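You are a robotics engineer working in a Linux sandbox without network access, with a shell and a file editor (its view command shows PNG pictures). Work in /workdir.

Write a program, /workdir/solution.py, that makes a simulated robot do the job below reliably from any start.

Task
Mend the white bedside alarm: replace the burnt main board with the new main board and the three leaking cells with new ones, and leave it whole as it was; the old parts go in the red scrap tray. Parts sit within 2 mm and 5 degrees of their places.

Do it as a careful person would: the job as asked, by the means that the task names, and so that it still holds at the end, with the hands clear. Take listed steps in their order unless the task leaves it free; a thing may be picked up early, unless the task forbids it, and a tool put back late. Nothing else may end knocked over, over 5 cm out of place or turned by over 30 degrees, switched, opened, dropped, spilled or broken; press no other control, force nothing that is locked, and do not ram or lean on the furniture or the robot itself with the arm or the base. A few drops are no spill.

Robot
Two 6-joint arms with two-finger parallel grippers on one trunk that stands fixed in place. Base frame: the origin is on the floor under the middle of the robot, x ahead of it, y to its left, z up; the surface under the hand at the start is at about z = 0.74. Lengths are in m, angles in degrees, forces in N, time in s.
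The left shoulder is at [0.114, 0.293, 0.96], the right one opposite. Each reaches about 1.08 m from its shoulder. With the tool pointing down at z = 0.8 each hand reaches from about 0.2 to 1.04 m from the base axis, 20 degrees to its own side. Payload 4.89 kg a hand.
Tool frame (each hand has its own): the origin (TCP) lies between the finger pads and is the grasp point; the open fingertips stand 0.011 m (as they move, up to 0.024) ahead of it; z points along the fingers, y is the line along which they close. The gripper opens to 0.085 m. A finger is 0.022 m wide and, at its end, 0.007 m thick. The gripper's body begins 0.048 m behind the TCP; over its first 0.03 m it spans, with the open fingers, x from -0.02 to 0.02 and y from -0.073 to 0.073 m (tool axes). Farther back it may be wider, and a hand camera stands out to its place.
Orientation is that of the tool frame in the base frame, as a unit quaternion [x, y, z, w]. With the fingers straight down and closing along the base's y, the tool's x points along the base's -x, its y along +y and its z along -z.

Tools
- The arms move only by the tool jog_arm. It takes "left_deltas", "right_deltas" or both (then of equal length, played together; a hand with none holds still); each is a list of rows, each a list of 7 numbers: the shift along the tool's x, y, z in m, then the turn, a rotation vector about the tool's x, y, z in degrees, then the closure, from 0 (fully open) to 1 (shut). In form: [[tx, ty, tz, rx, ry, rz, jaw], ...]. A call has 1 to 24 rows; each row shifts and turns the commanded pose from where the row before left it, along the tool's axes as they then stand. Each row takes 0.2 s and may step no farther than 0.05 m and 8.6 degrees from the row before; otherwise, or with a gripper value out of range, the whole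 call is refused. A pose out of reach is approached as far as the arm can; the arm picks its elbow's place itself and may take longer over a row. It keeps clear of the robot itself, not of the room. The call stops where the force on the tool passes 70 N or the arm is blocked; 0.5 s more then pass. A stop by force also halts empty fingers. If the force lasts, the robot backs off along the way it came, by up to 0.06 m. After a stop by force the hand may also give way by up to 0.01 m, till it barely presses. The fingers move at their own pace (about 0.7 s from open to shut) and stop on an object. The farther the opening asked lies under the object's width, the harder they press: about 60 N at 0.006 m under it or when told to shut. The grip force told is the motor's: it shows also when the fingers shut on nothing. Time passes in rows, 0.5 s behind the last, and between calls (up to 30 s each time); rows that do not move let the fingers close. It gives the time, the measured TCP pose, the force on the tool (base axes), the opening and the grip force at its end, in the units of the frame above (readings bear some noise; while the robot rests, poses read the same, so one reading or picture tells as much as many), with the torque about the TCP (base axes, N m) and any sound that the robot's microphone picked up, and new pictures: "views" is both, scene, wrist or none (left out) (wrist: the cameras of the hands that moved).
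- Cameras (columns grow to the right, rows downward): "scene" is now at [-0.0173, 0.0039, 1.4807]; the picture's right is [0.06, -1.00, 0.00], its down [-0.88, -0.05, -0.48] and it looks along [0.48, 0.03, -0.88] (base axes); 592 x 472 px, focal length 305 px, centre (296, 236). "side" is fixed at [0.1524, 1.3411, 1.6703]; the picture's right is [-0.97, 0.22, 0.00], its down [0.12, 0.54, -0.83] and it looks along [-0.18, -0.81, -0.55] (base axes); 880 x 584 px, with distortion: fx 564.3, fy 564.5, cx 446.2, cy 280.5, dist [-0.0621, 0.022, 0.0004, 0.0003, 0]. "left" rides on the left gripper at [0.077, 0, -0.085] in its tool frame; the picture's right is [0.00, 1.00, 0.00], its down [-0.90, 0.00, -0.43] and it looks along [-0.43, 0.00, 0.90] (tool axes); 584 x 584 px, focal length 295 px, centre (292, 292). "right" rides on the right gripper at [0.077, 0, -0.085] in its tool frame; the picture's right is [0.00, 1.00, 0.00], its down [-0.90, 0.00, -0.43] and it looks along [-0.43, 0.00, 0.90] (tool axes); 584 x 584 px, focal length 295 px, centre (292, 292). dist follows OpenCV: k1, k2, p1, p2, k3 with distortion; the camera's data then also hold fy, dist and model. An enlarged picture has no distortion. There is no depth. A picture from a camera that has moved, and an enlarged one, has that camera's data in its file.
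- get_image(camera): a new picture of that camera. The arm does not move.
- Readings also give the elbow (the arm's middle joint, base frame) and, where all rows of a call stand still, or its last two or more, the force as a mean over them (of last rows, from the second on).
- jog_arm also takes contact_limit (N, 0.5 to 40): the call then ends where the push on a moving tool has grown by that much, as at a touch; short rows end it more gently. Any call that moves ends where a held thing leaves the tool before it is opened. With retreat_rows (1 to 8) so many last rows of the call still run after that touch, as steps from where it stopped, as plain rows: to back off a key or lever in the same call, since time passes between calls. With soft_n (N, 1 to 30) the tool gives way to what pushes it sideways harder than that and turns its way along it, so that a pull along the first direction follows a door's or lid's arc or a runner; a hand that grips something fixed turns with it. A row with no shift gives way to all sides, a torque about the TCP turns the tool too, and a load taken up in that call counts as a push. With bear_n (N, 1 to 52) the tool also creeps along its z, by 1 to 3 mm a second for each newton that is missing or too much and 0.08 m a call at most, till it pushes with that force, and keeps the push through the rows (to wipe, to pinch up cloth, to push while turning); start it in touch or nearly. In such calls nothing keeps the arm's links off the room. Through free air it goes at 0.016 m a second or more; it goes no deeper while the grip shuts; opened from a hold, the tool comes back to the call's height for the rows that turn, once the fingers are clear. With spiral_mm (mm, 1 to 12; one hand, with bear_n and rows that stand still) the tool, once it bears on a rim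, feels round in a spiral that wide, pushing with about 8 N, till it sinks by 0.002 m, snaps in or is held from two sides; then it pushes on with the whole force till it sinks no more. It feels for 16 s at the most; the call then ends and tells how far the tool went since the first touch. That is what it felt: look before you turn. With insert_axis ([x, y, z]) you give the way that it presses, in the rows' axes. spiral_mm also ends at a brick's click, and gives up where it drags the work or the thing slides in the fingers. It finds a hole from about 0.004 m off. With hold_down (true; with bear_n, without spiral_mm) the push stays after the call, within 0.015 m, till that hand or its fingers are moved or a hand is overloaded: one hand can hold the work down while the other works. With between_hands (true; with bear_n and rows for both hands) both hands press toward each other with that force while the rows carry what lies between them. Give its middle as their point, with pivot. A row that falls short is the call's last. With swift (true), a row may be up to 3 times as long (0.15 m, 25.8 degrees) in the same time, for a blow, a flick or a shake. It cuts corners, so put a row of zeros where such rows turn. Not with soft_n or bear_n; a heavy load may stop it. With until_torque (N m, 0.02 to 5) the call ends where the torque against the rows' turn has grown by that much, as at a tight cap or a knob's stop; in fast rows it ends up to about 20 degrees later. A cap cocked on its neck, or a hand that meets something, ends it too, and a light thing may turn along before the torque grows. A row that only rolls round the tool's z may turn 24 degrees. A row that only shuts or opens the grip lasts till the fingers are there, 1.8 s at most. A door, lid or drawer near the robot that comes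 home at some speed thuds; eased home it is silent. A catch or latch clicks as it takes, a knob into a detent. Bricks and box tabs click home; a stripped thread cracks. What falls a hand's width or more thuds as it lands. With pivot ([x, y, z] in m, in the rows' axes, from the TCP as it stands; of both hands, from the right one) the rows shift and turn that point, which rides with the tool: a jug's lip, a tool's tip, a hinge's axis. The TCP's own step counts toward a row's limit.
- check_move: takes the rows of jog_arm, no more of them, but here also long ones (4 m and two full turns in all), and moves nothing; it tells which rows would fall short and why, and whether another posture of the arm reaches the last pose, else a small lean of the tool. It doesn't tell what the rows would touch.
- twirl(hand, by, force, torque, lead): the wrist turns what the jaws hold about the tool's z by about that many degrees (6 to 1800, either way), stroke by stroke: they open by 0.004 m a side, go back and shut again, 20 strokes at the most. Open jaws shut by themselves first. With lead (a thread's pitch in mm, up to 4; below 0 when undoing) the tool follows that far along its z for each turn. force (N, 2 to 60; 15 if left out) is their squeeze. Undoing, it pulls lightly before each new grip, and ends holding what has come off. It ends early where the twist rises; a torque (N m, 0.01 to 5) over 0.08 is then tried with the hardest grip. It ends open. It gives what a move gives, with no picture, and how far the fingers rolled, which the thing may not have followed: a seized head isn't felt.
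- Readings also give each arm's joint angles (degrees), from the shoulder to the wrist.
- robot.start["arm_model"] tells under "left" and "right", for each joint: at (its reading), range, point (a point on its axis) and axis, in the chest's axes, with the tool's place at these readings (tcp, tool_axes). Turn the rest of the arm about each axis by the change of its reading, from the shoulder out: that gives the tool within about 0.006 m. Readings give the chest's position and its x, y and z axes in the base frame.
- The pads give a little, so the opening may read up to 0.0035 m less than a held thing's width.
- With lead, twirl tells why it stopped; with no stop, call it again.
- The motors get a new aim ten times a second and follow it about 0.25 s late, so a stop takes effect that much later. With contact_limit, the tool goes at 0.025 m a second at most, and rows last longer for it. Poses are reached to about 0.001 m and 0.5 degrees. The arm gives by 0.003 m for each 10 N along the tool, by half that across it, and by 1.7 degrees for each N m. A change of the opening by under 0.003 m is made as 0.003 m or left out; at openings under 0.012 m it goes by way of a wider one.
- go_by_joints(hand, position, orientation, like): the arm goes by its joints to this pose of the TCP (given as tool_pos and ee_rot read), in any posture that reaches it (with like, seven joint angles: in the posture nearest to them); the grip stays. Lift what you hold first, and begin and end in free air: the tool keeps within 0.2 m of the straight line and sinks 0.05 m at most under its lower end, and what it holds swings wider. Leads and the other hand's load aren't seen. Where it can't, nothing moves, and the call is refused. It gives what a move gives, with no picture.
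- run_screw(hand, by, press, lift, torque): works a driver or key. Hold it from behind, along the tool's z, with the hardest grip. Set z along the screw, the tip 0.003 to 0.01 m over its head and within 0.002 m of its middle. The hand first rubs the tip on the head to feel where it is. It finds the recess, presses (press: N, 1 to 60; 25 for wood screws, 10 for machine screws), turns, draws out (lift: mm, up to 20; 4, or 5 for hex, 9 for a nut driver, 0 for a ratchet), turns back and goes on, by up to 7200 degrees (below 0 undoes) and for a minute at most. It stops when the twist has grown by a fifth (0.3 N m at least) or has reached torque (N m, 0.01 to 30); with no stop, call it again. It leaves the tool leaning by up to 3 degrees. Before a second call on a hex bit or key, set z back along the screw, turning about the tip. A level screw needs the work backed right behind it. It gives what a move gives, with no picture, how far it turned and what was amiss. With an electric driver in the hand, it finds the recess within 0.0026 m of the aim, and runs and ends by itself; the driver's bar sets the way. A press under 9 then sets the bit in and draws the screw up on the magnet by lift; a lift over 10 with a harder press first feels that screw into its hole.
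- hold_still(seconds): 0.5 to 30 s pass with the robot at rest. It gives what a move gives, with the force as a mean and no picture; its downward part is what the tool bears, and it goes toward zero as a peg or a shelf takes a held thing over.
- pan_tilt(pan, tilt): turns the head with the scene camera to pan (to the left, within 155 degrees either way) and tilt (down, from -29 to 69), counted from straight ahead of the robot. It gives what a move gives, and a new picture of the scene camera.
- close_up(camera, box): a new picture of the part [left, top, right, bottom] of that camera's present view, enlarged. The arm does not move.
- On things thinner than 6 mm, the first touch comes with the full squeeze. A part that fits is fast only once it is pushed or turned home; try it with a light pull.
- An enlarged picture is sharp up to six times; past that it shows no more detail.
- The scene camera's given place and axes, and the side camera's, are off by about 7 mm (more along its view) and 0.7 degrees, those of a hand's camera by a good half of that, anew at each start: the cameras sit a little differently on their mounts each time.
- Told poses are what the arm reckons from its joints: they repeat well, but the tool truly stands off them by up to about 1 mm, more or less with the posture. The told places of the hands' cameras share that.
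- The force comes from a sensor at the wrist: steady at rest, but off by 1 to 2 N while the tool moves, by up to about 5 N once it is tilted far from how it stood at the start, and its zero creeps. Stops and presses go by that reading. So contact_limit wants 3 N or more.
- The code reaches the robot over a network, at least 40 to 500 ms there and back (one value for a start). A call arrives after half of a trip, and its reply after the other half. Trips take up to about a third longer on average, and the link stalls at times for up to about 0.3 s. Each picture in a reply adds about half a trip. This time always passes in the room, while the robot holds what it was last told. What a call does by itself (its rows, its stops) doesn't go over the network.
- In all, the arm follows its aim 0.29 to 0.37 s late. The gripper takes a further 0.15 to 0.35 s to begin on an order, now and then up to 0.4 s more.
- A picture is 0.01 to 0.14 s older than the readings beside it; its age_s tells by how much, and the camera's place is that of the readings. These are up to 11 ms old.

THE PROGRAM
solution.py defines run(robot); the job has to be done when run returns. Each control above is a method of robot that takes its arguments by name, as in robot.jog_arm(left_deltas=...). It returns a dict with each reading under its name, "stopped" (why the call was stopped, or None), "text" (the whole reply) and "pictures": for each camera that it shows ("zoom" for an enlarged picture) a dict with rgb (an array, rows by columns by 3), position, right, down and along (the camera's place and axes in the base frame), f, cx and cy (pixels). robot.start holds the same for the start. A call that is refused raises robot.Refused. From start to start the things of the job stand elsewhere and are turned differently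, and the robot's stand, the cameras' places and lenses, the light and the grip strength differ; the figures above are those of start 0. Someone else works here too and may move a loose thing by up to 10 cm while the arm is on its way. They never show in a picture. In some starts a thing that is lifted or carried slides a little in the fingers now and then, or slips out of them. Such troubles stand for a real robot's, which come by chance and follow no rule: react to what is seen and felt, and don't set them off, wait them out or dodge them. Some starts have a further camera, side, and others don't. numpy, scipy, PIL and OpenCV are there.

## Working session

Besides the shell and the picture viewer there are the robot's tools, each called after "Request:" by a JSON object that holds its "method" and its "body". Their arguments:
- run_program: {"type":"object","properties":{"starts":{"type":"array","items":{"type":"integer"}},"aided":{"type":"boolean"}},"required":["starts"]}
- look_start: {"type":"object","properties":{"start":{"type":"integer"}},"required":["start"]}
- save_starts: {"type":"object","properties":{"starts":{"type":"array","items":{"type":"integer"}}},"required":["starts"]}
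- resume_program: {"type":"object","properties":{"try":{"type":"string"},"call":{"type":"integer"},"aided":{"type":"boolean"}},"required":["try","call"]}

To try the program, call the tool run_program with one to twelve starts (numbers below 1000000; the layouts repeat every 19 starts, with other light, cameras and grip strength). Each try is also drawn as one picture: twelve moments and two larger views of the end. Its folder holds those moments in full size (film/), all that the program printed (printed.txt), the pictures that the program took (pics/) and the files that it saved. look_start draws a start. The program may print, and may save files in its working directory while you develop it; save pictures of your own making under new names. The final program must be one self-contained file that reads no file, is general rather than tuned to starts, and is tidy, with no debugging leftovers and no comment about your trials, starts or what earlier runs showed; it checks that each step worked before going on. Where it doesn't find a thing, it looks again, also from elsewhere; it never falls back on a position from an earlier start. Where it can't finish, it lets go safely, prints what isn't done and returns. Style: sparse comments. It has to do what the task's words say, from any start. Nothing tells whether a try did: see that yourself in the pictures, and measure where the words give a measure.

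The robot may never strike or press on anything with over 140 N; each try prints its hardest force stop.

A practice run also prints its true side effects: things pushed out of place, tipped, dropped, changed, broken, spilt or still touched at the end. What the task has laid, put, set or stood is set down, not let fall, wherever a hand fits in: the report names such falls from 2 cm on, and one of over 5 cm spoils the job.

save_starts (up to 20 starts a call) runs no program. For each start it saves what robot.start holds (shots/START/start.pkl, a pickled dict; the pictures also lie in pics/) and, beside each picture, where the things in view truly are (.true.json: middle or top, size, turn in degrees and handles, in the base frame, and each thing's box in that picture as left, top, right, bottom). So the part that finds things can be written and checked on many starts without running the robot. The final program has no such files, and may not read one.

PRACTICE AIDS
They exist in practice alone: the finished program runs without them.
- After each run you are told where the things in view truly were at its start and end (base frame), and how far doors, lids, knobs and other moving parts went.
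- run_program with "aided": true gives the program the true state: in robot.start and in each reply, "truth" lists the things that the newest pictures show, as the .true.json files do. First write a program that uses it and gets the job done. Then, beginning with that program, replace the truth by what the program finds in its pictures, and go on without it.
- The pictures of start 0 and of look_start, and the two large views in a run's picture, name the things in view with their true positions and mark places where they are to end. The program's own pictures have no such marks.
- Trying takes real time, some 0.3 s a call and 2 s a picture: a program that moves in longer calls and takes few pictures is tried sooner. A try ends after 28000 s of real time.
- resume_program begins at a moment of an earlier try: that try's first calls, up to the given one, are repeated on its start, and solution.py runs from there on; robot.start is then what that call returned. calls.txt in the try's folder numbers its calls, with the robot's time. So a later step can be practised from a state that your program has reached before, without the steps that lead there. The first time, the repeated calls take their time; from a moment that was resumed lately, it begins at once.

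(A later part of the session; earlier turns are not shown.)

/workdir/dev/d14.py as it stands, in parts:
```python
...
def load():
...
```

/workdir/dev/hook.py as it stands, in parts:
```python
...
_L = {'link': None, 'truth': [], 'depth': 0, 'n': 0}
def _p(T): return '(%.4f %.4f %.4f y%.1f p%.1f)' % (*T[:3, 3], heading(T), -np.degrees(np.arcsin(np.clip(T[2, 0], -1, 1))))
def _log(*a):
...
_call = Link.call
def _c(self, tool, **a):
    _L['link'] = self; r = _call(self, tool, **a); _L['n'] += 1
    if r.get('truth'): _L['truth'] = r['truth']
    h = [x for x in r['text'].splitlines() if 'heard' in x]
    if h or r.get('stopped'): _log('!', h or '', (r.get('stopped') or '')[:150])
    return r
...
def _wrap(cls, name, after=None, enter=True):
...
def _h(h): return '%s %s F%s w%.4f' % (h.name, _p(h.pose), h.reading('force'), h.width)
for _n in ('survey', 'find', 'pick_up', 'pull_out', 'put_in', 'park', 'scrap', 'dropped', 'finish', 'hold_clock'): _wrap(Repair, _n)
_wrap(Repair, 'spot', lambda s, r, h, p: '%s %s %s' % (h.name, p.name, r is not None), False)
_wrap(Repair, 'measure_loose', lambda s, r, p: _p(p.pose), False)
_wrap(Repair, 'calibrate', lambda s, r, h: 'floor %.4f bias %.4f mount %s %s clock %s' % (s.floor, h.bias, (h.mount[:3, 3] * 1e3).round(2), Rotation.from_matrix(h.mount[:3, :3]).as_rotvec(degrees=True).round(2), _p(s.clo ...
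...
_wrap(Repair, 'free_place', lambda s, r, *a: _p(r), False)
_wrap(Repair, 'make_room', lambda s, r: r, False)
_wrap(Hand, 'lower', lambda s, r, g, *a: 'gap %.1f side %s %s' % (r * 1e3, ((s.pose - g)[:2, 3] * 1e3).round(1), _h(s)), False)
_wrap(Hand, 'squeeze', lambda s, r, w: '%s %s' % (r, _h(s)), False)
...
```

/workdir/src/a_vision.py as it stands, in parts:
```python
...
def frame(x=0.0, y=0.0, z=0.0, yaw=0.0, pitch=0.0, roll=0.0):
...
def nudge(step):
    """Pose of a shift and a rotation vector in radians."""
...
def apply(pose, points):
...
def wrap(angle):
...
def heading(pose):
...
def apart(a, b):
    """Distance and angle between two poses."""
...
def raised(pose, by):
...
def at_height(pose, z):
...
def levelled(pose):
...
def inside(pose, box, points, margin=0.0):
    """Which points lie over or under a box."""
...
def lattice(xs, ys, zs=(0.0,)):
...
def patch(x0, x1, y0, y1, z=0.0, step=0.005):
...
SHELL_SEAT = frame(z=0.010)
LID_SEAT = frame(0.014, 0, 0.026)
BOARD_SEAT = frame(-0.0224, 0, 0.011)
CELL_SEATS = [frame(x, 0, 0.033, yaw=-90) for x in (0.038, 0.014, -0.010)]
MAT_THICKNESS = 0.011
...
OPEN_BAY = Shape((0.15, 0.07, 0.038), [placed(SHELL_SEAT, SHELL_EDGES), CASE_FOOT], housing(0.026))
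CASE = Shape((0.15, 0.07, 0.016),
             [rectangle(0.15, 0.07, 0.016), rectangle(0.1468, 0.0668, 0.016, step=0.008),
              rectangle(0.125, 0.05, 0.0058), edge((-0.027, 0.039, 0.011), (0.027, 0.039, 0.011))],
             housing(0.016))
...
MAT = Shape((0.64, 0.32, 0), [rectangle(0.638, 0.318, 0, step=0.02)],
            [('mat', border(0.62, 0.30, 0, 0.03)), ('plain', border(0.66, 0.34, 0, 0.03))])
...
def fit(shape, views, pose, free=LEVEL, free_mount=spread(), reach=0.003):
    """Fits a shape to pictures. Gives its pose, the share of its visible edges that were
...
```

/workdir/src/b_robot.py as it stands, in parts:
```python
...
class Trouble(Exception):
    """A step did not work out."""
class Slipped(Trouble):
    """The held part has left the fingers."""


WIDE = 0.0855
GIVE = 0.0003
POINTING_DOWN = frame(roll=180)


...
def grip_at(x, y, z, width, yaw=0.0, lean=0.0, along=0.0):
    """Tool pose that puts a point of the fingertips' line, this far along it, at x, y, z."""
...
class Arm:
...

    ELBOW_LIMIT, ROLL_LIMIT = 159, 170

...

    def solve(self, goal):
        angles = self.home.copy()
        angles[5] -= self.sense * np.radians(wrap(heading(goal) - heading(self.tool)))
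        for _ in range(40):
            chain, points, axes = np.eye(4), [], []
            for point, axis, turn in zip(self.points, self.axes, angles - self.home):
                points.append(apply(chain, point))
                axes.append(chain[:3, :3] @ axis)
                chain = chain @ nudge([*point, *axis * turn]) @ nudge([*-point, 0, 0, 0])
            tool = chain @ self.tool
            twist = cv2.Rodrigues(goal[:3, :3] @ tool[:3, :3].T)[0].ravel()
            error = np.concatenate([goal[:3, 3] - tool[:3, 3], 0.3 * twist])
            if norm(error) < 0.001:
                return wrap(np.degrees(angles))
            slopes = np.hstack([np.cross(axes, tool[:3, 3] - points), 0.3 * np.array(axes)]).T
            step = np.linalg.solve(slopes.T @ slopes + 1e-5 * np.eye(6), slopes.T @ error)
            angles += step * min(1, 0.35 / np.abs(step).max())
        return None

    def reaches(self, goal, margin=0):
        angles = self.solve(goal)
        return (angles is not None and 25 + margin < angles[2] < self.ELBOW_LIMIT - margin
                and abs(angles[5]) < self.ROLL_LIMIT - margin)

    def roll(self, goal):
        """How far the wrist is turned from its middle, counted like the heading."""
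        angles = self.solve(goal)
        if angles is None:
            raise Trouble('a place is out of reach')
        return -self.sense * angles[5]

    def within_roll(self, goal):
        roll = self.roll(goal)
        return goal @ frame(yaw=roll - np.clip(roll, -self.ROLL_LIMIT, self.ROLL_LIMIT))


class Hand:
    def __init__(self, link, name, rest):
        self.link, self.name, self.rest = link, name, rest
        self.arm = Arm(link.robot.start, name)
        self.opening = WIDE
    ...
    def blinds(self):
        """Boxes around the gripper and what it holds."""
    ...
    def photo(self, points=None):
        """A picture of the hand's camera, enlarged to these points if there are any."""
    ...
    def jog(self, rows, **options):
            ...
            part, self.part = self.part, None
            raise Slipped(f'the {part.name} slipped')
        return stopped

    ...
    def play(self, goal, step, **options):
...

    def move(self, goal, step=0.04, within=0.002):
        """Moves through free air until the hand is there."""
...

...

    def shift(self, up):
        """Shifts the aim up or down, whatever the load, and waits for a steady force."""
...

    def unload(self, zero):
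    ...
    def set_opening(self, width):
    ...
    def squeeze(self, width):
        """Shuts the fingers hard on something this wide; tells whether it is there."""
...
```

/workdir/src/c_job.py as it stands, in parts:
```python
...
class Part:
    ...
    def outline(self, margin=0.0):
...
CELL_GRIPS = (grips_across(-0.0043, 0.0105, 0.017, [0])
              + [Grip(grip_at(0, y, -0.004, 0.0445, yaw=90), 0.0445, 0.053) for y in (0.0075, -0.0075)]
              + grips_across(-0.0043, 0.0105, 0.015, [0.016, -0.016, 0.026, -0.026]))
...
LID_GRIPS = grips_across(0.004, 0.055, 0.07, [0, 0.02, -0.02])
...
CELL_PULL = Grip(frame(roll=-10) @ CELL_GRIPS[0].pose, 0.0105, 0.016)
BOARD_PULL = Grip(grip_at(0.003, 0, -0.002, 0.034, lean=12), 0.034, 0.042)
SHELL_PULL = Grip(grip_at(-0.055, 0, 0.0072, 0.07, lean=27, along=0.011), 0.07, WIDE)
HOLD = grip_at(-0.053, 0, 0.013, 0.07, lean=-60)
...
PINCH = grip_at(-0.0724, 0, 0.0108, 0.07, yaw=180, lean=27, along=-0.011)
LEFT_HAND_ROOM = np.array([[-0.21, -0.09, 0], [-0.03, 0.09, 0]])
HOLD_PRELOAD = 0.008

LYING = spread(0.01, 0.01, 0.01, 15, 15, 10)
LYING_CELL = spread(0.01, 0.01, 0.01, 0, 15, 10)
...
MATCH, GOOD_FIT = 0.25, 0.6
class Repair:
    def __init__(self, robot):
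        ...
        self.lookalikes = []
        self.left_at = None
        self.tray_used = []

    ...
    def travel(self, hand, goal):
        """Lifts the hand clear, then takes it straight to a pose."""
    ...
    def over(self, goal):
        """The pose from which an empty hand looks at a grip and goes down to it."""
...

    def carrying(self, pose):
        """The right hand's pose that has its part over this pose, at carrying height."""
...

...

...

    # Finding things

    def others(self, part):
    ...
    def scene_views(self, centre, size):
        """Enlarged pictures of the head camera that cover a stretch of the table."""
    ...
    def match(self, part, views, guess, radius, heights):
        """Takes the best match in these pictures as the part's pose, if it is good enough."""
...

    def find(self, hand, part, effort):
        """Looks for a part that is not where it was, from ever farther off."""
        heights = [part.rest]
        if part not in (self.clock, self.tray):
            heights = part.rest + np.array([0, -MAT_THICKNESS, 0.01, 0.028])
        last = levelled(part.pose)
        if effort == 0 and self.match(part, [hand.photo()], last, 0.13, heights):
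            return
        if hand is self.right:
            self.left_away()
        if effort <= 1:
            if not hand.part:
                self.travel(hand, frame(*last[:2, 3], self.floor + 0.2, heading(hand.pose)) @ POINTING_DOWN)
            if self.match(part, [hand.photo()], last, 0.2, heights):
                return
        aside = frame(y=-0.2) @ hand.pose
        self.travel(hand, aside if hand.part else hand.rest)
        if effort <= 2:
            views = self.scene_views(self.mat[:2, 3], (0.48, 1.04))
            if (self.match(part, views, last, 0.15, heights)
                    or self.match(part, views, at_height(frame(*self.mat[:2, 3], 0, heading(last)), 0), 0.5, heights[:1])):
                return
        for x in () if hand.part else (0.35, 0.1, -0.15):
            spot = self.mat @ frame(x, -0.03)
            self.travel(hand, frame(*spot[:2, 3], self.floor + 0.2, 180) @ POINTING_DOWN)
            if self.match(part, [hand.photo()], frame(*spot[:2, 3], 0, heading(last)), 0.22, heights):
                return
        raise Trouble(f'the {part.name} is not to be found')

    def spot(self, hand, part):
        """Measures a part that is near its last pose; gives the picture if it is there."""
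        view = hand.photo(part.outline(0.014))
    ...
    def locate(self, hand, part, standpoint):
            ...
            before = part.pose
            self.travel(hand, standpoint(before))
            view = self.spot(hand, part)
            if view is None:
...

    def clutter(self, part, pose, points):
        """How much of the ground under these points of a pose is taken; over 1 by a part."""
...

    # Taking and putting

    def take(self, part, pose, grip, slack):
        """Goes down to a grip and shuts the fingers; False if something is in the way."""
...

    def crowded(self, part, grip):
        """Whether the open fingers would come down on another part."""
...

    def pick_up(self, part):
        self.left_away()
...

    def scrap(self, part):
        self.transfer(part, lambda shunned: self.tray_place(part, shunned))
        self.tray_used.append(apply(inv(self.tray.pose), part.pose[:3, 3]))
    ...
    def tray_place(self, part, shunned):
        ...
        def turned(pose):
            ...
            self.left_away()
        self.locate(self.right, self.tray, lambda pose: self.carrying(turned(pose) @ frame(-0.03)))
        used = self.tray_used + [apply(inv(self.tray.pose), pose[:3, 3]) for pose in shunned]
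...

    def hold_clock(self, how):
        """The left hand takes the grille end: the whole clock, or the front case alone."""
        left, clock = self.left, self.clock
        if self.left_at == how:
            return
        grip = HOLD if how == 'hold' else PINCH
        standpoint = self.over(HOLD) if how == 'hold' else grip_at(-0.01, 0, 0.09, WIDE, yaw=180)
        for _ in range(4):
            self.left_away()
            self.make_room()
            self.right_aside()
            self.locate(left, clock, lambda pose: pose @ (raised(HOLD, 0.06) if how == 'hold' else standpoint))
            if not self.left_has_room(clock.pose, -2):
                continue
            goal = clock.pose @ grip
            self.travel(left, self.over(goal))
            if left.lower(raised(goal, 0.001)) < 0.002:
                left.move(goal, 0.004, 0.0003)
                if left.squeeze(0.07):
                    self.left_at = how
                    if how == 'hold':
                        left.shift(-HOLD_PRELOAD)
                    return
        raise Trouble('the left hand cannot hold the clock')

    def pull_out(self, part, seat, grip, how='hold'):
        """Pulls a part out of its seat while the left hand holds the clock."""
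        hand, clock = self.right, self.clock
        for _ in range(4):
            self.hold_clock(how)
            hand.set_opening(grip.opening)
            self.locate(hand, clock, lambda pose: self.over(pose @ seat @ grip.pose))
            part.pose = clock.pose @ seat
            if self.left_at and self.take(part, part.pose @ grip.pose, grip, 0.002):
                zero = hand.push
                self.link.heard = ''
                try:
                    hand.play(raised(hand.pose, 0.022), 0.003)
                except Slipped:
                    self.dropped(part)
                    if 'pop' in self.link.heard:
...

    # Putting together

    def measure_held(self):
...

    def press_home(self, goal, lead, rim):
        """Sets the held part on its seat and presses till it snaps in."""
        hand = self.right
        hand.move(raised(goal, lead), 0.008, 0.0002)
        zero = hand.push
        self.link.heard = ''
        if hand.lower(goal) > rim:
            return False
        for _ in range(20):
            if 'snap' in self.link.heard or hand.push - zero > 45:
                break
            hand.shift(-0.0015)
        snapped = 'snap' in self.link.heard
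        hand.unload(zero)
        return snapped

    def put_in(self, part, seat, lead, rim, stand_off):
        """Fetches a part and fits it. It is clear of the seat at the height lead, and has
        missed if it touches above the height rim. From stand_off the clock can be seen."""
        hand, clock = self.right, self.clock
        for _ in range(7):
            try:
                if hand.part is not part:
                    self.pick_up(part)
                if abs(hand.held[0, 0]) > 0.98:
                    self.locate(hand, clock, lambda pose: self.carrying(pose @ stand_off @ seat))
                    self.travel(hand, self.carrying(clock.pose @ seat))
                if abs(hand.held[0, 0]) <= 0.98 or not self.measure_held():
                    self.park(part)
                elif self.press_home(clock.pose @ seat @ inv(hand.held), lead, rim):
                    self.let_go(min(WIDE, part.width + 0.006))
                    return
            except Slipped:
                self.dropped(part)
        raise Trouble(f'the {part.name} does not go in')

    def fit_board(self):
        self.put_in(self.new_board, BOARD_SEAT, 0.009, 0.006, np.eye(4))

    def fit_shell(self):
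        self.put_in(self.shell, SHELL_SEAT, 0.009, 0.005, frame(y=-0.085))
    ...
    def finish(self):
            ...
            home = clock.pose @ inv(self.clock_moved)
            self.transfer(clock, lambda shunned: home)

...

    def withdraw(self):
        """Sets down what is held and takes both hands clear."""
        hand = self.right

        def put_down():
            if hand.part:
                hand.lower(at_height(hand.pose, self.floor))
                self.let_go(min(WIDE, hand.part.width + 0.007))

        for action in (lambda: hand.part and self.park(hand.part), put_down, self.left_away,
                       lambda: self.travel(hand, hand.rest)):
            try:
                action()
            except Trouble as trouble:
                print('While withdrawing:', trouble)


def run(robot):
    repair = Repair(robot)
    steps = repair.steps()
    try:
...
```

```bash
cd /workdir && cp -r src src_v1 && python3 - <<'E'
import re
s=open('src/b_robot.py').read()
s=s.replace('''WIDE = 0.0855
GIVE = 0.0003
''','''WIDE = 0.0855
GIVE = 0.0003
RESOLUTION = 0.001
''')
a=s.index('    def solve(self, goal):'); b=s.index('class Hand:')
s=s[:a]+'''    def solve(self, goal):
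        """The joint angles that come nearest to a pose, and whether they get there."""
        angles = self.home.copy()
        angles[5] -= self.sense * np.radians(wrap(heading(goal) - heading(self.tool)))
        for _ in range(40):
            chain, points, axes = np.eye(4), [], []
            for point, axis, turn in zip(self.points, self.axes, angles - self.home):
                points.append(apply(chain, point))
                axes.append(chain[:3, :3] @ axis)
                chain = chain @ nudge([*point, *axis * turn]) @ nudge([*-point, 0, 0, 0])
            tool = chain @ self.tool
            twist = cv2.Rodrigues(goal[:3, :3] @ tool[:3, :3].T)[0].ravel()
            error = np.concatenate([goal[:3, 3] - tool[:3, 3], 0.3 * twist])
            if norm(error) < 0.001:
                break
            slopes = np.hstack([np.cross(axes, tool[:3, 3] - points), 0.3 * np.array(axes)]).T
            step = np.linalg.solve(slopes.T @ slopes + 1e-4 * np.eye(6), slopes.T @ error)
            angles += step * min(1, 0.35 / np.abs(step).max())
        return wrap(np.degrees(angles)), norm(error) < 0.001

    def reaches(self, goal, margin=0):
        """Whether the elbow is neither stretched nor folded up at this pose."""
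        angles, there = self.solve(goal)
        return there and self.ELBOW[0] + margin < angles[2] < self.ELBOW[1] - margin

    def roll(self, goal):
        """How far the wrist is turned from its middle, counted like the heading."""
        return -self.sense * self.solve(goal)[0][5]

    def within_roll(self, goal):
        roll = self.roll(goal)
        return goal @ frame(yaw=roll - np.clip(roll, -self.ROLL, self.ROLL))

    def within_reach(self, goal):
        """The pose, shifted toward the middle of the arm's range as far as is needed."""
        out = goal[:2, 3] - self.points[0, :2]
        step = frame(*out / norm(out) * (0.01 if norm(out) < 0.65 else -0.01))
        for _ in range(30):
            if self.reaches(goal, -2):
                break
            goal = step @ goal
        return goal


'''+s[b:]
s=s.replace("ELBOW_LIMIT, ROLL_LIMIT = 159, 170","ELBOW, ROLL = (25, 159), 170")
a=s.index('    def move(self, goal'); b=s.index('    def shift(self, up)')
s=s[:a]+'''    def move(self, goal, step=0.04):
        """Moves through free air until the hand is there."""
        for _ in range(4):
            distance, angle = apart(self.pose, goal)
            if distance < 0.003 and angle < 1.2:
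                return
            stopped = self.play(goal, step)
            if stopped:
                raise Trouble(f'the {self.name} hand was stopped: {stopped}')
        raise Trouble(f'the {self.name} hand fell short')

    def settle(self, goal):
        """Takes out the last small error, in whole steps of the arm's resolution."""
        for _ in range(3):
            error = (goal - self.pose)[:3, 3] / RESOLUTION
            shift = RESOLUTION * np.round(error) * (np.abs(error) > 0.6)
            turn = Rotation.from_matrix((inv(self.pose) @ goal)[:3, :3]).as_rotvec(degrees=True)
            turn *= np.abs(turn) > 0.45
            if not shift.any() and not turn.any():
                return
            self.jog([[*shift @ self.pose[:3, :3], *turn]])

    def lower(self, goal, force=4.0):
        """Goes gently to a pose; gives the height that is left if it touches before."""
        touched = self.play(goal, 0.004, contact_limit=force)
        return max(0.0, self.pose[2, 3] - goal[2, 3]) if touched else 0.0

'''+s[b:]
open('src/b_robot.py','w').write(s)

s=open('src/c_job.py').read()
def sub(a,b,n=1):
    global s
    assert s.count(a)>=1,a
    assert n==0 or s.count(a)==n,(a,s.count(a))
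    s=s.replace(a,b)
def between(a,b,new):
    global s
    i=s.index(a); j=s.index(b,i); s=s[:i]+new+s[j:]
sub('''LEFT_HAND_ROOM = np.array([[-0.21, -0.09, 0], [-0.03, 0.09, 0]])
''','''LEFT_HAND_ROOM = np.array([[[-0.135, -0.085], [-0.03, 0.085]], [[-0.205, -0.045], [-0.135, 0.045]]])
''')
between('    def carrying(self, pose):','    # Finding things','''    def carrying(self, hand, pose):
        """The hand's pose that has its part over this pose, at carrying height."""
        return at_height(pose, self.floor + hand.part.carry) @ inv(hand.held)

    def left_away(self):
        left = self.left
        if self.left_at == 'hold':
            left.shift(HOLD_PRELOAD)
        self.left_at = None
        left.set_opening(WIDE)
        self.travel(left, left.rest)

    def right_aside(self):
        hand = self.right
        goal = frame(self.mat[0, 3], min(self.clock.pose[1, 3], self.mat[1, 3]) - 0.3,
                     self.floor + 0.13, heading(self.clock.pose))
        if hand.pose[1, 3] > goal[1, 3] + 0.02:
            self.travel(hand, self.carrying(hand, goal) if hand.part else goal @ POINTING_DOWN)

    def make_way_for(self, hand):
        if hand is self.right:
            self.left_away()
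        else:
            self.right_aside()

''')
between('    def find(self, hand, part, effort):','    def spot(self','''    def find(self, hand, part, effort):
        """Looks for a part that is not where it was; the more effort, the farther off it begins."""
        heights = [part.rest]
        if part not in (self.clock, self.tray):
            heights = part.rest + np.array([0, -MAT_THICKNESS, 0.01, 0.028])
        last = levelled(part.pose)

        def seen_from(place, radius):
            if not hand.part:
                above = frame(*place[:2, 3], self.floor + 0.2, heading(hand.pose)) @ POINTING_DOWN
                self.travel(hand, hand.arm.within_reach(above))
            return self.match(part, [hand.photo()], frame(*place[:2, 3], 0, heading(last)), radius, heights)

        if effort == 0 and self.match(part, [hand.photo()], last, 0.13, heights):
            return
        self.make_way_for(hand)
        if effort <= 1 and seen_from(last, 0.2):
            return
        if hand.part:
            self.right_aside()
        else:
            self.travel(hand, hand.rest)
        if effort <= 2:
            views = self.scene_views(self.mat[:2, 3], (0.48, 1.04))
            middle = frame(*self.mat[:3, 3], heading(last))
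            if self.match(part, views, last, 0.15, heights) or self.match(part, views, middle, 0.5, heights[:1]):
                return
        if not any(seen_from(self.mat @ frame(x, -0.03), 0.22) for x in (0.35, 0.1, -0.15)):
            raise Trouble(f'the {part.name} is not to be found')

''')
sub("self.travel(hand, standpoint(before))\n","self.travel(hand, hand.arm.within_reach(standpoint(before)))\n")
between('    def clutter(self','    # Taking and putting','''    def clutter(self, part, pose, room):
        """How much is in the way of a part at this pose; 1 or more if it cannot lie there."""
        ground = apply(pose, patch(-room[0], room[0], -room[1], room[1], step=0.007))
        on_mat = inside(self.mat, MAT.box, ground)
        origin, bare = self.bare_mat
        i, j = np.clip(((ground[:, :2] - origin) / 0.002).astype(int), 0, len(bare) - 1).T
        taken = np.zeros(len(ground), bool)
        for other in self.others(part):
            taken |= inside(other.pose, other.shape.box, ground, 0.006)
        overhang = not inside(self.mat, MAT.box, apply(pose, lattice(*part.shape.box.T)), -0.004).all()
        return overhang + taken.any() + taken.mean() + np.mean(on_mat & (bare[i, j] < 0.5))

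    def free_place(self, hand, part, shunned=(), reserved=()):
        """A bare place on the mat, in the right hand's reach and out of the left hand's way."""
        kept = [(self.clock.pose, box) for box in LEFT_HAND_ROOM if self.hold_needed] + list(reserved)
        footprint = patch(*part.shape.box[:, 0], *part.shape.box[:, 1], step=0.01)
        yaws = [heading(self.clock.pose), *(heading(self.mat) + np.array([0, 25, -25, -55, -90]))]
        costs = []
        for x, y, _ in patch(-0.28, 0.28, -0.125, 0.125, step=0.018):
            for yaw in yaws:
                pose = frame(*apply(self.mat, [x, y, part.rest]), yaw)
                if any(apart(pose, place)[0] < 0.04 for place in shunned):
                    continue
                in_way = sum(inside(*room, apply(pose, footprint)).any() for room in kept)
                stretch = max(0, norm(pose[:2, 3] - self.right.arm.points[0, :2]) - 0.8)
                cost = (20 * self.clutter(part, pose, part.room) + 5 * in_way + 3 * stretch
                        + apart(pose, part.pose)[0] + 0.001 * abs(wrap(yaw - yaws[0])))
                costs.append((cost, pose))
        for _, pose in sorted(costs, key=lambda entry: entry[0]):
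            if all(each.arm.reaches(self.over(pose @ part.grips[0].pose), 4) for each in {hand, self.right}):
                return pose
        raise Trouble(f'there is no place for the {part.name}')

    def workable(self, pose, margin=0):
        """Whether both hands can do their work at the clock if it lies at this pose."""
        right = self.over(pose @ CELL_SEATS[0] @ CELL_GRIPS[0].pose)
        if not self.right.arm.reaches(right, margin):
            return False
        if not self.hold_needed:
            return True
        ground = apply(pose, np.vstack([patch(*box.T.ravel(), step=0.01) for box in LEFT_HAND_ROOM]))
        wrist = apply(inv(self.mat) @ pose @ HOLD, [0, 0, -0.3])
        return (wrist[1] < 0.3
                and not any(inside(other.pose, other.shape.box, ground, -0.008 + margin / 800).any()
                            for other in self.others(self.clock))
                and all(self.left.arm.reaches(pose @ grip, margin) for grip in (HOLD, PINCH)))

    def make_room(self):
        """Turns or shifts the clock a little if a hand cannot get at it."""
        clock, start = self.clock, self.clock.pose
        if self.workable(start):
            return
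        moves = lattice(np.arange(-4, 5) * 0.025, np.arange(-4, 5) * 0.025, np.arange(-6, 7) * 8.0)
        for x, y, turn in sorted(moves, key=lambda move: np.hypot(*move[:2]) + abs(move[2]) / 700):
            way = [start @ frame(t * x, t * y, 0, t * turn) for t in (0.5, 1)]
            if all(self.clutter(clock, pose, clock.room) < 1 for pose in way) and self.workable(way[1], 4):
                by_right = not self.right.part and self.right.arm.reaches(self.over(start @ clock.grips[0].pose), 4)
                self.transfer(self.right if by_right else self.left, clock, lambda shunned: way[1])
                self.clock_moved = self.clock_moved @ inv(start) @ way[1]
                return
        raise Trouble('the hands have no room at the clock')

''')
between('    def take(self','    def crowded(','''    def take(self, hand, part, pose, grip, slack):
        """Goes down to a grip and shuts the fingers; False if something is in the way."""
        goal = hand.arm.within_roll(pose)
        hand.set_opening(grip.opening)
        self.travel(hand, self.over(goal))
        gap = hand.lower(goal)
        if gap < slack:
            hand.settle(raised(goal, gap + 0.0007 if gap else 0))
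            if hand.squeeze(grip.width):
                held = inv(hand.pose) @ part.pose
                held[1, 3] = 0
                hand.part, hand.held, part.width, part.loose = part, held, grip.width, False
                return True
            hand.set_opening(grip.opening)
        self.travel(hand, self.over(goal))
        return False

    def measure_loose(self, hand, part):
        """The full pose of a loose part, from a picture from its side and one from its grip."""
        def beside(pose):
            pose = levelled(pose)
            toward_arm = np.sign(apply(inv(pose), hand.arm.points[0])[1])
            return self.over(pose @ frame(-0.04, 0.045 * toward_arm) @ part.grips[0].pose)

        for _ in range(4):
            side = self.locate(hand, part, beside)
            self.travel(hand, hand.arm.within_reach(self.over(part.pose @ part.grips[0].pose)))
            views = [side, hand.photo(part.outline(0.014))]
            if part is self.clock:
                fits = [fit(part.shape, views, part.pose, reach=0.0012)]
            else:
                sight = part.pose[:3, 3] - side.pose[:3, 3]
                free = LYING_CELL if isinstance(part.shape, Cylinder) else LYING
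                fits = [fit(part.shape, views, frame(*sight * rise / sight[2]) @ part.pose @ frame(pitch=pitch), free)
                        for rise in np.arange(-0.012, 0.013, 0.006) for pitch in (0, -22, 22)]
            pose, share, _ = max(fits, key=lambda found: found[1])
            if share > GOOD_FIT:
                part.pose = pose
                return
        raise Trouble(f'the {part.name} cannot be measured')

''')
between('    def pick_up(self','    def scrap(self','''    def pick_up(self, hand, part):
        tried = []
        for _ in range(len(part.grips) + 3):
            self.make_way_for(hand)
            hand.set_opening(part.grips[0].opening)
            before = part.pose
            self.measure_loose(hand, part)
            if apart(before, part.pose)[0] > 0.005 or len(tried) == len(part.grips):
                tried = []
            grip = min((g for g in part.grips if g not in tried), key=lambda g: self.crowded(part, g))
            tried.append(grip)
            pose, slack = part.pose, 0.0025
            if isinstance(part.shape, Cylinder):
                pose, slack = levelled(pose), slack + 0.008 * abs(pose[2, 0])
            if hand is self.right and not hand.arm.reaches(self.over(pose @ grip.pose), -2):
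                self.park(self.left, part)
            elif self.take(hand, part, pose @ grip.pose, grip, slack):
                self.travel(hand, self.carrying(hand, hand.pose @ hand.held))
                return
        raise Trouble(f'the {part.name} cannot be gripped')

    def let_go(self, hand):
        part, hand.part = hand.part, None
        part.pose = hand.pose @ hand.held
        hand.set_opening(min(WIDE, part.width + 0.006))
        self.travel(hand, self.over(hand.pose))

    def set_down(self, hand, pose):
        """Lowers the held part to a pose and lets go; False if it meets something early."""
        part, above = hand.part, self.carrying(hand, pose)
        self.travel(hand, above)
        if hand.lower(raised(pose @ inv(hand.held), -0.012)) > 0.019:
            self.travel(hand, above)
            return False
        self.let_go(hand)
        part.pose, part.loose = pose, True
        return True

    def transfer(self, hand, part, place):
        """Brings a part to a place, picking it up again if it slips on the way."""
        shunned = []
        for _ in range(6):
            try:
                if hand.part is not part:
                    self.pick_up(hand, part)
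                pose = place(shunned)
                if self.set_down(hand, pose):
                    return
                shunned.append(pose)
            except Slipped as slip:
                self.dropped(slip.hand, slip.part)
        raise Trouble(f'the {part.name} cannot be set down')

    def dropped(self, hand, part):
        part.pose, part.loose = at_height(levelled(part.pose), self.floor + part.rest), True
        hand.set_opening(part.grips[0].opening)
        self.travel(hand, self.over(hand.pose))

    def park(self, hand, part, reserved=()):
        self.make_way_for(hand)
        self.transfer(hand, part, lambda shunned: self.free_place(hand, part, shunned, reserved))

''')
sub("self.transfer(part, lambda shunned: self.tray_place(part, shunned))","self.transfer(self.right, part, lambda shunned: self.tray_place(part, shunned))")
sub("lambda pose: self.carrying(turned(pose) @ frame(-0.03)))","lambda pose: self.carrying(self.right, turned(pose) @ frame(-0.03)))")
between('    def hold_clock(self','    # Putting together','''    def hold_clock(self, how):
        """The left hand takes the grille end: the whole clock, or the front case alone."""
        left, clock = self.left, self.clock
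        if self.left_at == how:
            return
        grip, standpoint = HOLD, raised(HOLD, 0.06)
        if how == 'pinch':
            grip, standpoint = PINCH, grip_at(-0.01, 0, 0.09, WIDE, yaw=180)
        for _ in range(4):
            self.left_away()
            self.make_room()
            self.right_aside()
            left.set_opening(WIDE)
            self.locate(left, clock, lambda pose: pose @ standpoint)
            if not self.workable(clock.pose, -2):
                continue
            goal = clock.pose @ grip
            self.travel(left, self.over(goal))
            if left.lower(raised(goal, 0.001)) < 0.002:
                left.settle(goal)
                if left.squeeze(0.07):
                    self.left_at = how
                    if how == 'hold':
                        left.shift(-HOLD_PRELOAD)
                    return
        raise Trouble('the left hand cannot hold the clock')

    def pull(self):
        """Pulls the gripped part up, harder and harder; tells whether it came out."""
        hand = self.right
        zero, start = hand.push, hand.pose
        self.link.heard = ''
        hand.play(raised(start, 0.018), 0.003)
        while ('pop' not in self.link.heard and 3 < zero - hand.push < PULL_LIMIT
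               and apart(start, hand.pose)[0] < 0.022):
            hand.shift(0.004)
        if 'pop' in self.link.heard or (abs(hand.push - zero) < 3 and self.left.width > 0.066):
            return True
        hand.unload(zero)
        hand.lower(start)
        return False

    def pull_out(self, part, seat, grip, how='hold'):
        """Takes a part out of its seat while the left hand holds the clock."""
        hand, clock = self.right, self.clock
        for _ in range(5):
            self.hold_clock(how)
            hand.set_opening(grip.opening)
            self.locate(hand, clock, lambda pose: self.over(pose @ seat @ grip.pose))
            part.pose = clock.pose @ seat
            if self.left_at and self.take(hand, part, part.pose @ grip.pose, grip, 0.002):
                try:
                    if self.pull():
                        return
                    self.let_go(hand)
                except Slipped:
                    self.dropped(hand, part)
                    if 'pop' in self.link.heard:
                        return
                    part.loose = False
            self.right_aside()
            self.left_away()
        raise Trouble(f'the {part.name} does not come out')

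    def take_off_lid(self):
        self.make_room()
        self.shell.pose = self.clock.pose
        for_shell = self.free_place(self.right, self.shell), np.array([[-1], [1]]) * self.shell.room
        self.pull_out(self.lid, LID_SEAT, LID_GRIPS[0])
        self.clock.shape = OPEN_BAY
        self.park(self.right, self.lid, [for_shell])

    def scrap_cell(self, n):
        self.pull_out(self.old_cells[n], CELL_SEATS[n], CELL_PULL)
        self.scrap(self.old_cells[n])

    def take_off_shell(self):
        self.pull_out(self.shell, SHELL_SEAT, SHELL_PULL, 'pinch')
        self.clock.shape = CASE
        self.park(self.right, self.shell)

    def scrap_board(self):
        self.pull_out(self.old_board, BOARD_SEAT, BOARD_PULL)
        self.hold_needed = False
        self.scrap(self.old_board)

''')
between('    def press_home(self','    def fit_board(','''    def press_home(self, goal, lead, rim):
        """Sets the held part on its seat and presses till it snaps in."""
        hand = self.right
        hand.move(raised(goal, lead), 0.008)
        hand.settle(raised(goal, lead))
        zero = hand.push
        self.link.heard = ''
        if hand.lower(at_height(hand.pose, goal[2, 3])) > rim:
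            return False
        while ('snap' not in self.link.heard and hand.push - zero < PUSH_LIMIT
               and hand.pose[2, 3] > goal[2, 3] - 0.005):
            hand.shift(-0.002)
        hand.unload(zero)
        return 'snap' in self.link.heard

    def put_in(self, part, seat, lead, rim, stand_off):
        """Fetches a part and fits it. It is clear of the seat at the height lead, and has
        missed if it touches above the height rim. From stand_off the clock can be seen."""
        hand, clock = self.right, self.clock
        for _ in range(8):
            try:
                if hand.part is not part:
                    self.pick_up(hand, part)
                if not self.measure_held():
                    self.park(hand, part)
                    continue
                self.make_way_for(hand)
                self.locate(hand, clock, lambda pose: self.carrying(hand, pose @ stand_off @ seat))
                if not self.workable(clock.pose, -2):
                    self.make_room()
                    continue
                self.travel(hand, self.carrying(hand, clock.pose @ seat))
                if self.measure_held() and self.press_home(clock.pose @ seat @ inv(hand.held), lead, rim):
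                    self.let_go(hand)
                    return
            except Slipped as slip:
                self.dropped(slip.hand, slip.part)
        raise Trouble(f'the {part.name} does not go in')

''')
sub("self.transfer(clock, lambda shunned: home)","self.transfer(self.right if self.right.arm.reaches(self.over(home @ clock.grips[0].pose)) else self.left, clock, lambda shunned: home)")
between('    def withdraw(self','def run(robot)','''    def withdraw(self):
        """Sets down what is held and takes both hands clear."""
        def park(hand):
            if hand.part and hand.part is not self.clock:
                self.park(hand, hand.part)

        def put_down(hand):
            if hand.part:
                hand.lower(at_height(hand.pose, self.floor))
                self.let_go(hand)

        actions = [partial(action, hand) for hand in (self.left, self.right) for action in (park, put_down)]
        for action in (*actions, self.left_away, partial(self.travel, self.right, self.right.rest)):
            try:
                action()
            except Trouble as trouble:
                print('While withdrawing:', trouble)


''')
sub("HOLD_PRELOAD = 0.008\n","HOLD_PRELOAD = 0.008\nPULL_LIMIT, PUSH_LIMIT = 52, 45\n")
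sub("        self.left_at = None\n        self.tray_used","        self.left_at, self.hold_needed = None, True\n        self.tray_used")
open('src/c_job.py','w').write(s)

s=open('src/b_robot.py').read()
sub('''    """The held part has left the fingers."""
''','''    """The held part has left the fingers."""

    def __init__(self, hand, part):
        super().__init__(f'the {part.name} slipped')
        self.hand, self.part = hand, part
''')
sub("raise Slipped(f'the {part.name} slipped')","raise Slipped(self, part)")
open('src/b_robot.py','w').write(s)

s=open('dev/hook.py').read()
sub("lambda s, r, p: _p(p.pose), False)","lambda s, r, h, p: _p(p.pose), False)")
sub("_wrap(Repair, 'make_room', lambda s, r: r, False)\n","_wrap(Repair, 'transfer')\n_wrap(Hand, 'settle', lambda s, r, g: 'off %s %.2f' % (((s.pose - g)[:3, 3] * 1e3).round(1), apart(s.pose, g)[1]), False)\n")
sub("'pick_up', 'pull_out', 'put_in', 'park', 'scrap', 'dropped'","'pick_up', 'pull_out', 'put_in', 'dropped'")
sub("(r.get('stopped') or '')[:150]","(r.get('stopped') or '').replace('the force on the tool changed by as much as was asked', 'TOUCH').split('; the commanded')[0][:150]")
sub("""    _L['link'] = self; r = _call(self, tool, **a); _L['n'] += 1
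""","""    _L['link'] = self; _L['n'] += 1; r = _call(self, tool, **a)
""")
s+='''
class _Pk(_pickle.Pickler):
    def persistent_id(self, o):
        if o is _L['link'].robot: return 'robot'
        if isinstance(o, (type, Shape, Cylinder, Grip)) or (isinstance(o, list) and o and isinstance(o[0], Grip)):
            return next((k for k, v in globals().items() if v is o and not k.startswith('_')), None)
def _load(f, robot):
    u = _pickle.Unpickler(open(f, 'rb')); u.persistent_load = lambda k: robot if k == 'robot' else globals()[k]; return u.load()
_VIEWS = []
_photo = Hand.photo
def _ph(self, points=None):
    v = _photo(self, points)
    _VIEWS.append((_L['n'], self.name, v.pose, v.blinds[:], self.pose, self.held if self.part else None, _L['truth'])); return v
Hand.photo = _ph
RESUME = None
def run(robot):
    if RESUME:
        repair, k0, _L['n'] = _load(RESUME, robot); _L['link'] = repair.link; repair.link.last = robot.start
    else: repair, k0 = Repair(robot), 0
    steps = repair.steps()
    try:
        for k in range(k0, len(steps)):
            if _L['link']:
                with open('ck%02d.pkl' % k, 'wb') as f: _Pk(f).dump((repair, k, _L['n']))
            _log('STEP', k, steps[k][0]); steps[k][1]()
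            if k >= globals().get('LAST', 99): break
        else: print('The clock is mended.')
    except Trouble as trouble: print(f'Stopped because {trouble}. at step', k, steps[k][0])
    finally: _pickle.dump(_VIEWS, open('views.pkl', 'wb'))
    repair.withdraw()
    print('calls', _L['n'], 't', repair.link.last['t'])
    print('\\n' * 40)
'''
open('dev/hook.py','w').write(s)
E
cat > dev/build.py <<'E'
import sys
s=''.join(open('/workdir/src/'+f).read() for f in ('a_vision.py','b_robot.py','c_job.py'))
for f in sys.argv[1:]: s+= f+'\n' if '=' in f else open('/workdir/dev/'+f+'.py').read()
open('/workdir/solution.py','w').write(s); compile(s,'solution.py','exec'); print(len(s.splitlines()),'lines')
E
python3 dev/build.py hook; python3 -m pyflakes solution.py 2>&1 | head
```

```text
1448 lines
python3.13: No module named pyflakes
```

Request:
{"method": "run_program", "body": {"starts": [1], "aided": true}}

```text
start 1: the program ran to its end; ended at 465 s after 241 calls; force stops 0; side effects: none; picture: runs/017_start1/film.png
truly, at the start (base frame, m): clock front case middle [0.413, 0.158, 0.759], turned -134.0 degrees; new main board middle [0.34, -0.017, 0.764], turned -90.0 degrees; clock back shell middle [0.411, 0.159, 0.775], turned -134.0 degrees; new cell middle [0.283, 0.007, 0.756], turned 2.0 degrees; new cell middle [0.232, -0.16, 0.745], turned -164.0 degrees; new cell middle [0.432, -0.248, 0.745], turned 157.0 degrees; battery bay lid middle [0.402, 0.149, 0.785], turned -134.0 degrees; red scrap tray top [0.49, -0.082, 0.755], turned -90.0 degrees; scrap tray middle [0.49, -0.082, 0.764], turned -90.0 degrees; teal t-shirt middle [0.594, 0.637, 0.776], its own corners (two of the hem, then the upper outer ends) [[0.539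, 0.592, 0.741], [0.576, 0.708, 0.741], [0.517, 0.637, 0.744], [0.618, 0.557, 0.741]], the middle of its top edge [0.553, 0.557, 0.762], 14% lying open; leaflet middle [0.783, 0.143, 0.873], turned -95.0 degrees; project board middle [0.415, 0.123, 0.75], turned -90.0 degrees; folded grey t-shirt middle [0.664, -0.441, 0.769], turned -89.0 degrees; folded grey t-shirt middle [0.681, -0.436, 0.749], turned -91.0 degrees; banana plug middle [0.454, 0.748, 0.746], turned 180.0 degrees
truly, at the end (base frame, m): clock front case middle [0.415, 0.163, 0.759], turned -132.0 degrees; new main board middle [0.429, 0.18, 0.767], turned -132.0 degrees; clock back shell middle [0.375, 0.306, 0.765], turned -133.0 degrees; new cell middle [0.283, 0.007, 0.756], turned 2.0 degrees; new cell middle [0.232, -0.16, 0.745], turned -164.0 degrees; new cell middle [0.432, -0.248, 0.745], turned 157.0 degrees; battery bay lid middle [0.503, 0.082, 0.758], turned -89.0 degrees; burnt main board middle [0.491, -0.13, 0.76], turned 179.0 degrees; leaking cell middle [0.49, -0.083, 0.76], turned -90.0 degrees; leaking cell middle [0.49, -0.041, 0.76], turned 90.0 degrees; leaking cell middle [0.489, -0.026, 0.76], turned -90.0 degrees; red scrap tray top [0.49, -0.082, 0.755], turned -90.0 degrees; banana plug middle [0.416, -0.502, 0.746], turned 0.0 degrees; banana plug middle [0.454, -0.502, 0.746], turned 0.0 degrees; banana plug middle [0.374, -0.502, 0.746], turned 0.0 degrees; banana plug middle [0.336, -0.502, 0.746], turned 0.0 degrees
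1 y-132.7 p-0.2) 0.42 0.20 0.25 0.78 0.20 0.39 0.90 0.36 0.40 0.64 0.30 0.43 0.48 0.37 0.49 ~ clock back shell [0.375, 0.306, 0.765] -133.0 0
 203  398.8    = measure_loose (0.3743 0.3069 0.7521 y-132.7 p-0.2)
 204  403.4    = lower gap 0.0 side [-0.1  0.2] right (0.3745 0.3069 0.7756 y-133.0 p-0.6) F[0.6, 0.8, 0.5] w0.0853
 204  403.4    = settle off [-0.1  0.2 -0.2] 0.49
 205  405.1    = squeeze True right (0.3744 0.3069 0.7759 y-133.1 p-0.4) F[0.5, 0.8, 0.5] w0.0699
 207  406.6    fit SHELL (0.3737 0.3067 0.7870 y-132.7 p-0.4) 1.00 1.00 0.74 0.75 0.71 0.71 0.66 0.65 0.66 0.65 ~ clock back shell [0.374, 0.306, 0.8] -133.0 0
 207  406.6   = measure_held True wrong (-0.0005 -0.0002 -0.0007 y0.3 p0.1)
 209  408.6    search CASE r 0.015 (0.4133 0.1639 0.7514 y-132.7 p0.0) 0.22
 209  408.6   = spot right clock False
 209  408.6   > find right clock 0
 210  408.6    search CASE r 0.13 (0.4133 0.1619 0.7514 y-134.8 p0.0) 0.22
 211  408.6    search CASE r 0.2 (0.4133 0.1619 0.7514 y-134.8 p0.0) 0.22
 215  415.1    search CASE r 0.15 (0.4133 0.1639 0.7514 y-132.7 p0.0) 0.81
 217  419.5    search CASE r 0.015 (0.4141 0.1639 0.7514 y-133.5 p0.0) 0.22
 217  419.5   = spot right clock False
 217  419.5   > find right clock 1
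 218  419.5    search CASE r 0.2 (0.4154 0.1639 0.7514 y-132.7 p0.0) 0.22
 222  424.9    search CASE r 0.15 (0.4133 0.1639 0.7514 y-132.7 p0.0) 0.82
 224  429.5    search CASE r 0.015 (0.4133 0.1639 0.7514 y-132.7 p0.0) 0.22
 224  429.5   = spot right clock False
 224  429.5   > find right clock 2
 228  433.9    search CASE r 0.15 (0.4133 0.1639 0.7514 y-132.7 p0.0) 0.81
 230  438.4    search CASE r 0.015 (0.4117 0.1647 0.7514 y-130.4 p0.0) 0.22
 230  438.4   = spot right clock False
 230  438.4   > find right clock 3
 232  442.6    search CASE r 0.22 (0.2955 -0.1291 0.7514 y-89.8 p0.0) 0.15
 233  442.6    search CASE r 0.22 (0.2965 -0.1295 0.7514 y-89.8 p0.0) 0.15
 234  442.6    search CASE r 0.22 (0.2788 0.0625 0.7514 y-102.7 p0.0) 0.08
 234  442.6    EXC find the clock is not to be found
 234  442.6   EXC put_in the clock is not to be found
Stopped because the clock is not to be found. at step 8 fit the back shell
 234  442.6  > transfer right back shell
 234  442.6   = free_place (0.3740 0.3067 0.7514 y-132.7 p0.0)
 236  455.2    !  stopped in row 11 (right hand): TOUCH
 236  455.2   = lower gap 12.5 side [ 0.6 -0.5] right (0.3750 0.3064 0.7763 y-133.0 p-0.2) F[0.6, 1.0, 0.5] w0.0699
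calls 241 t 465.4
```

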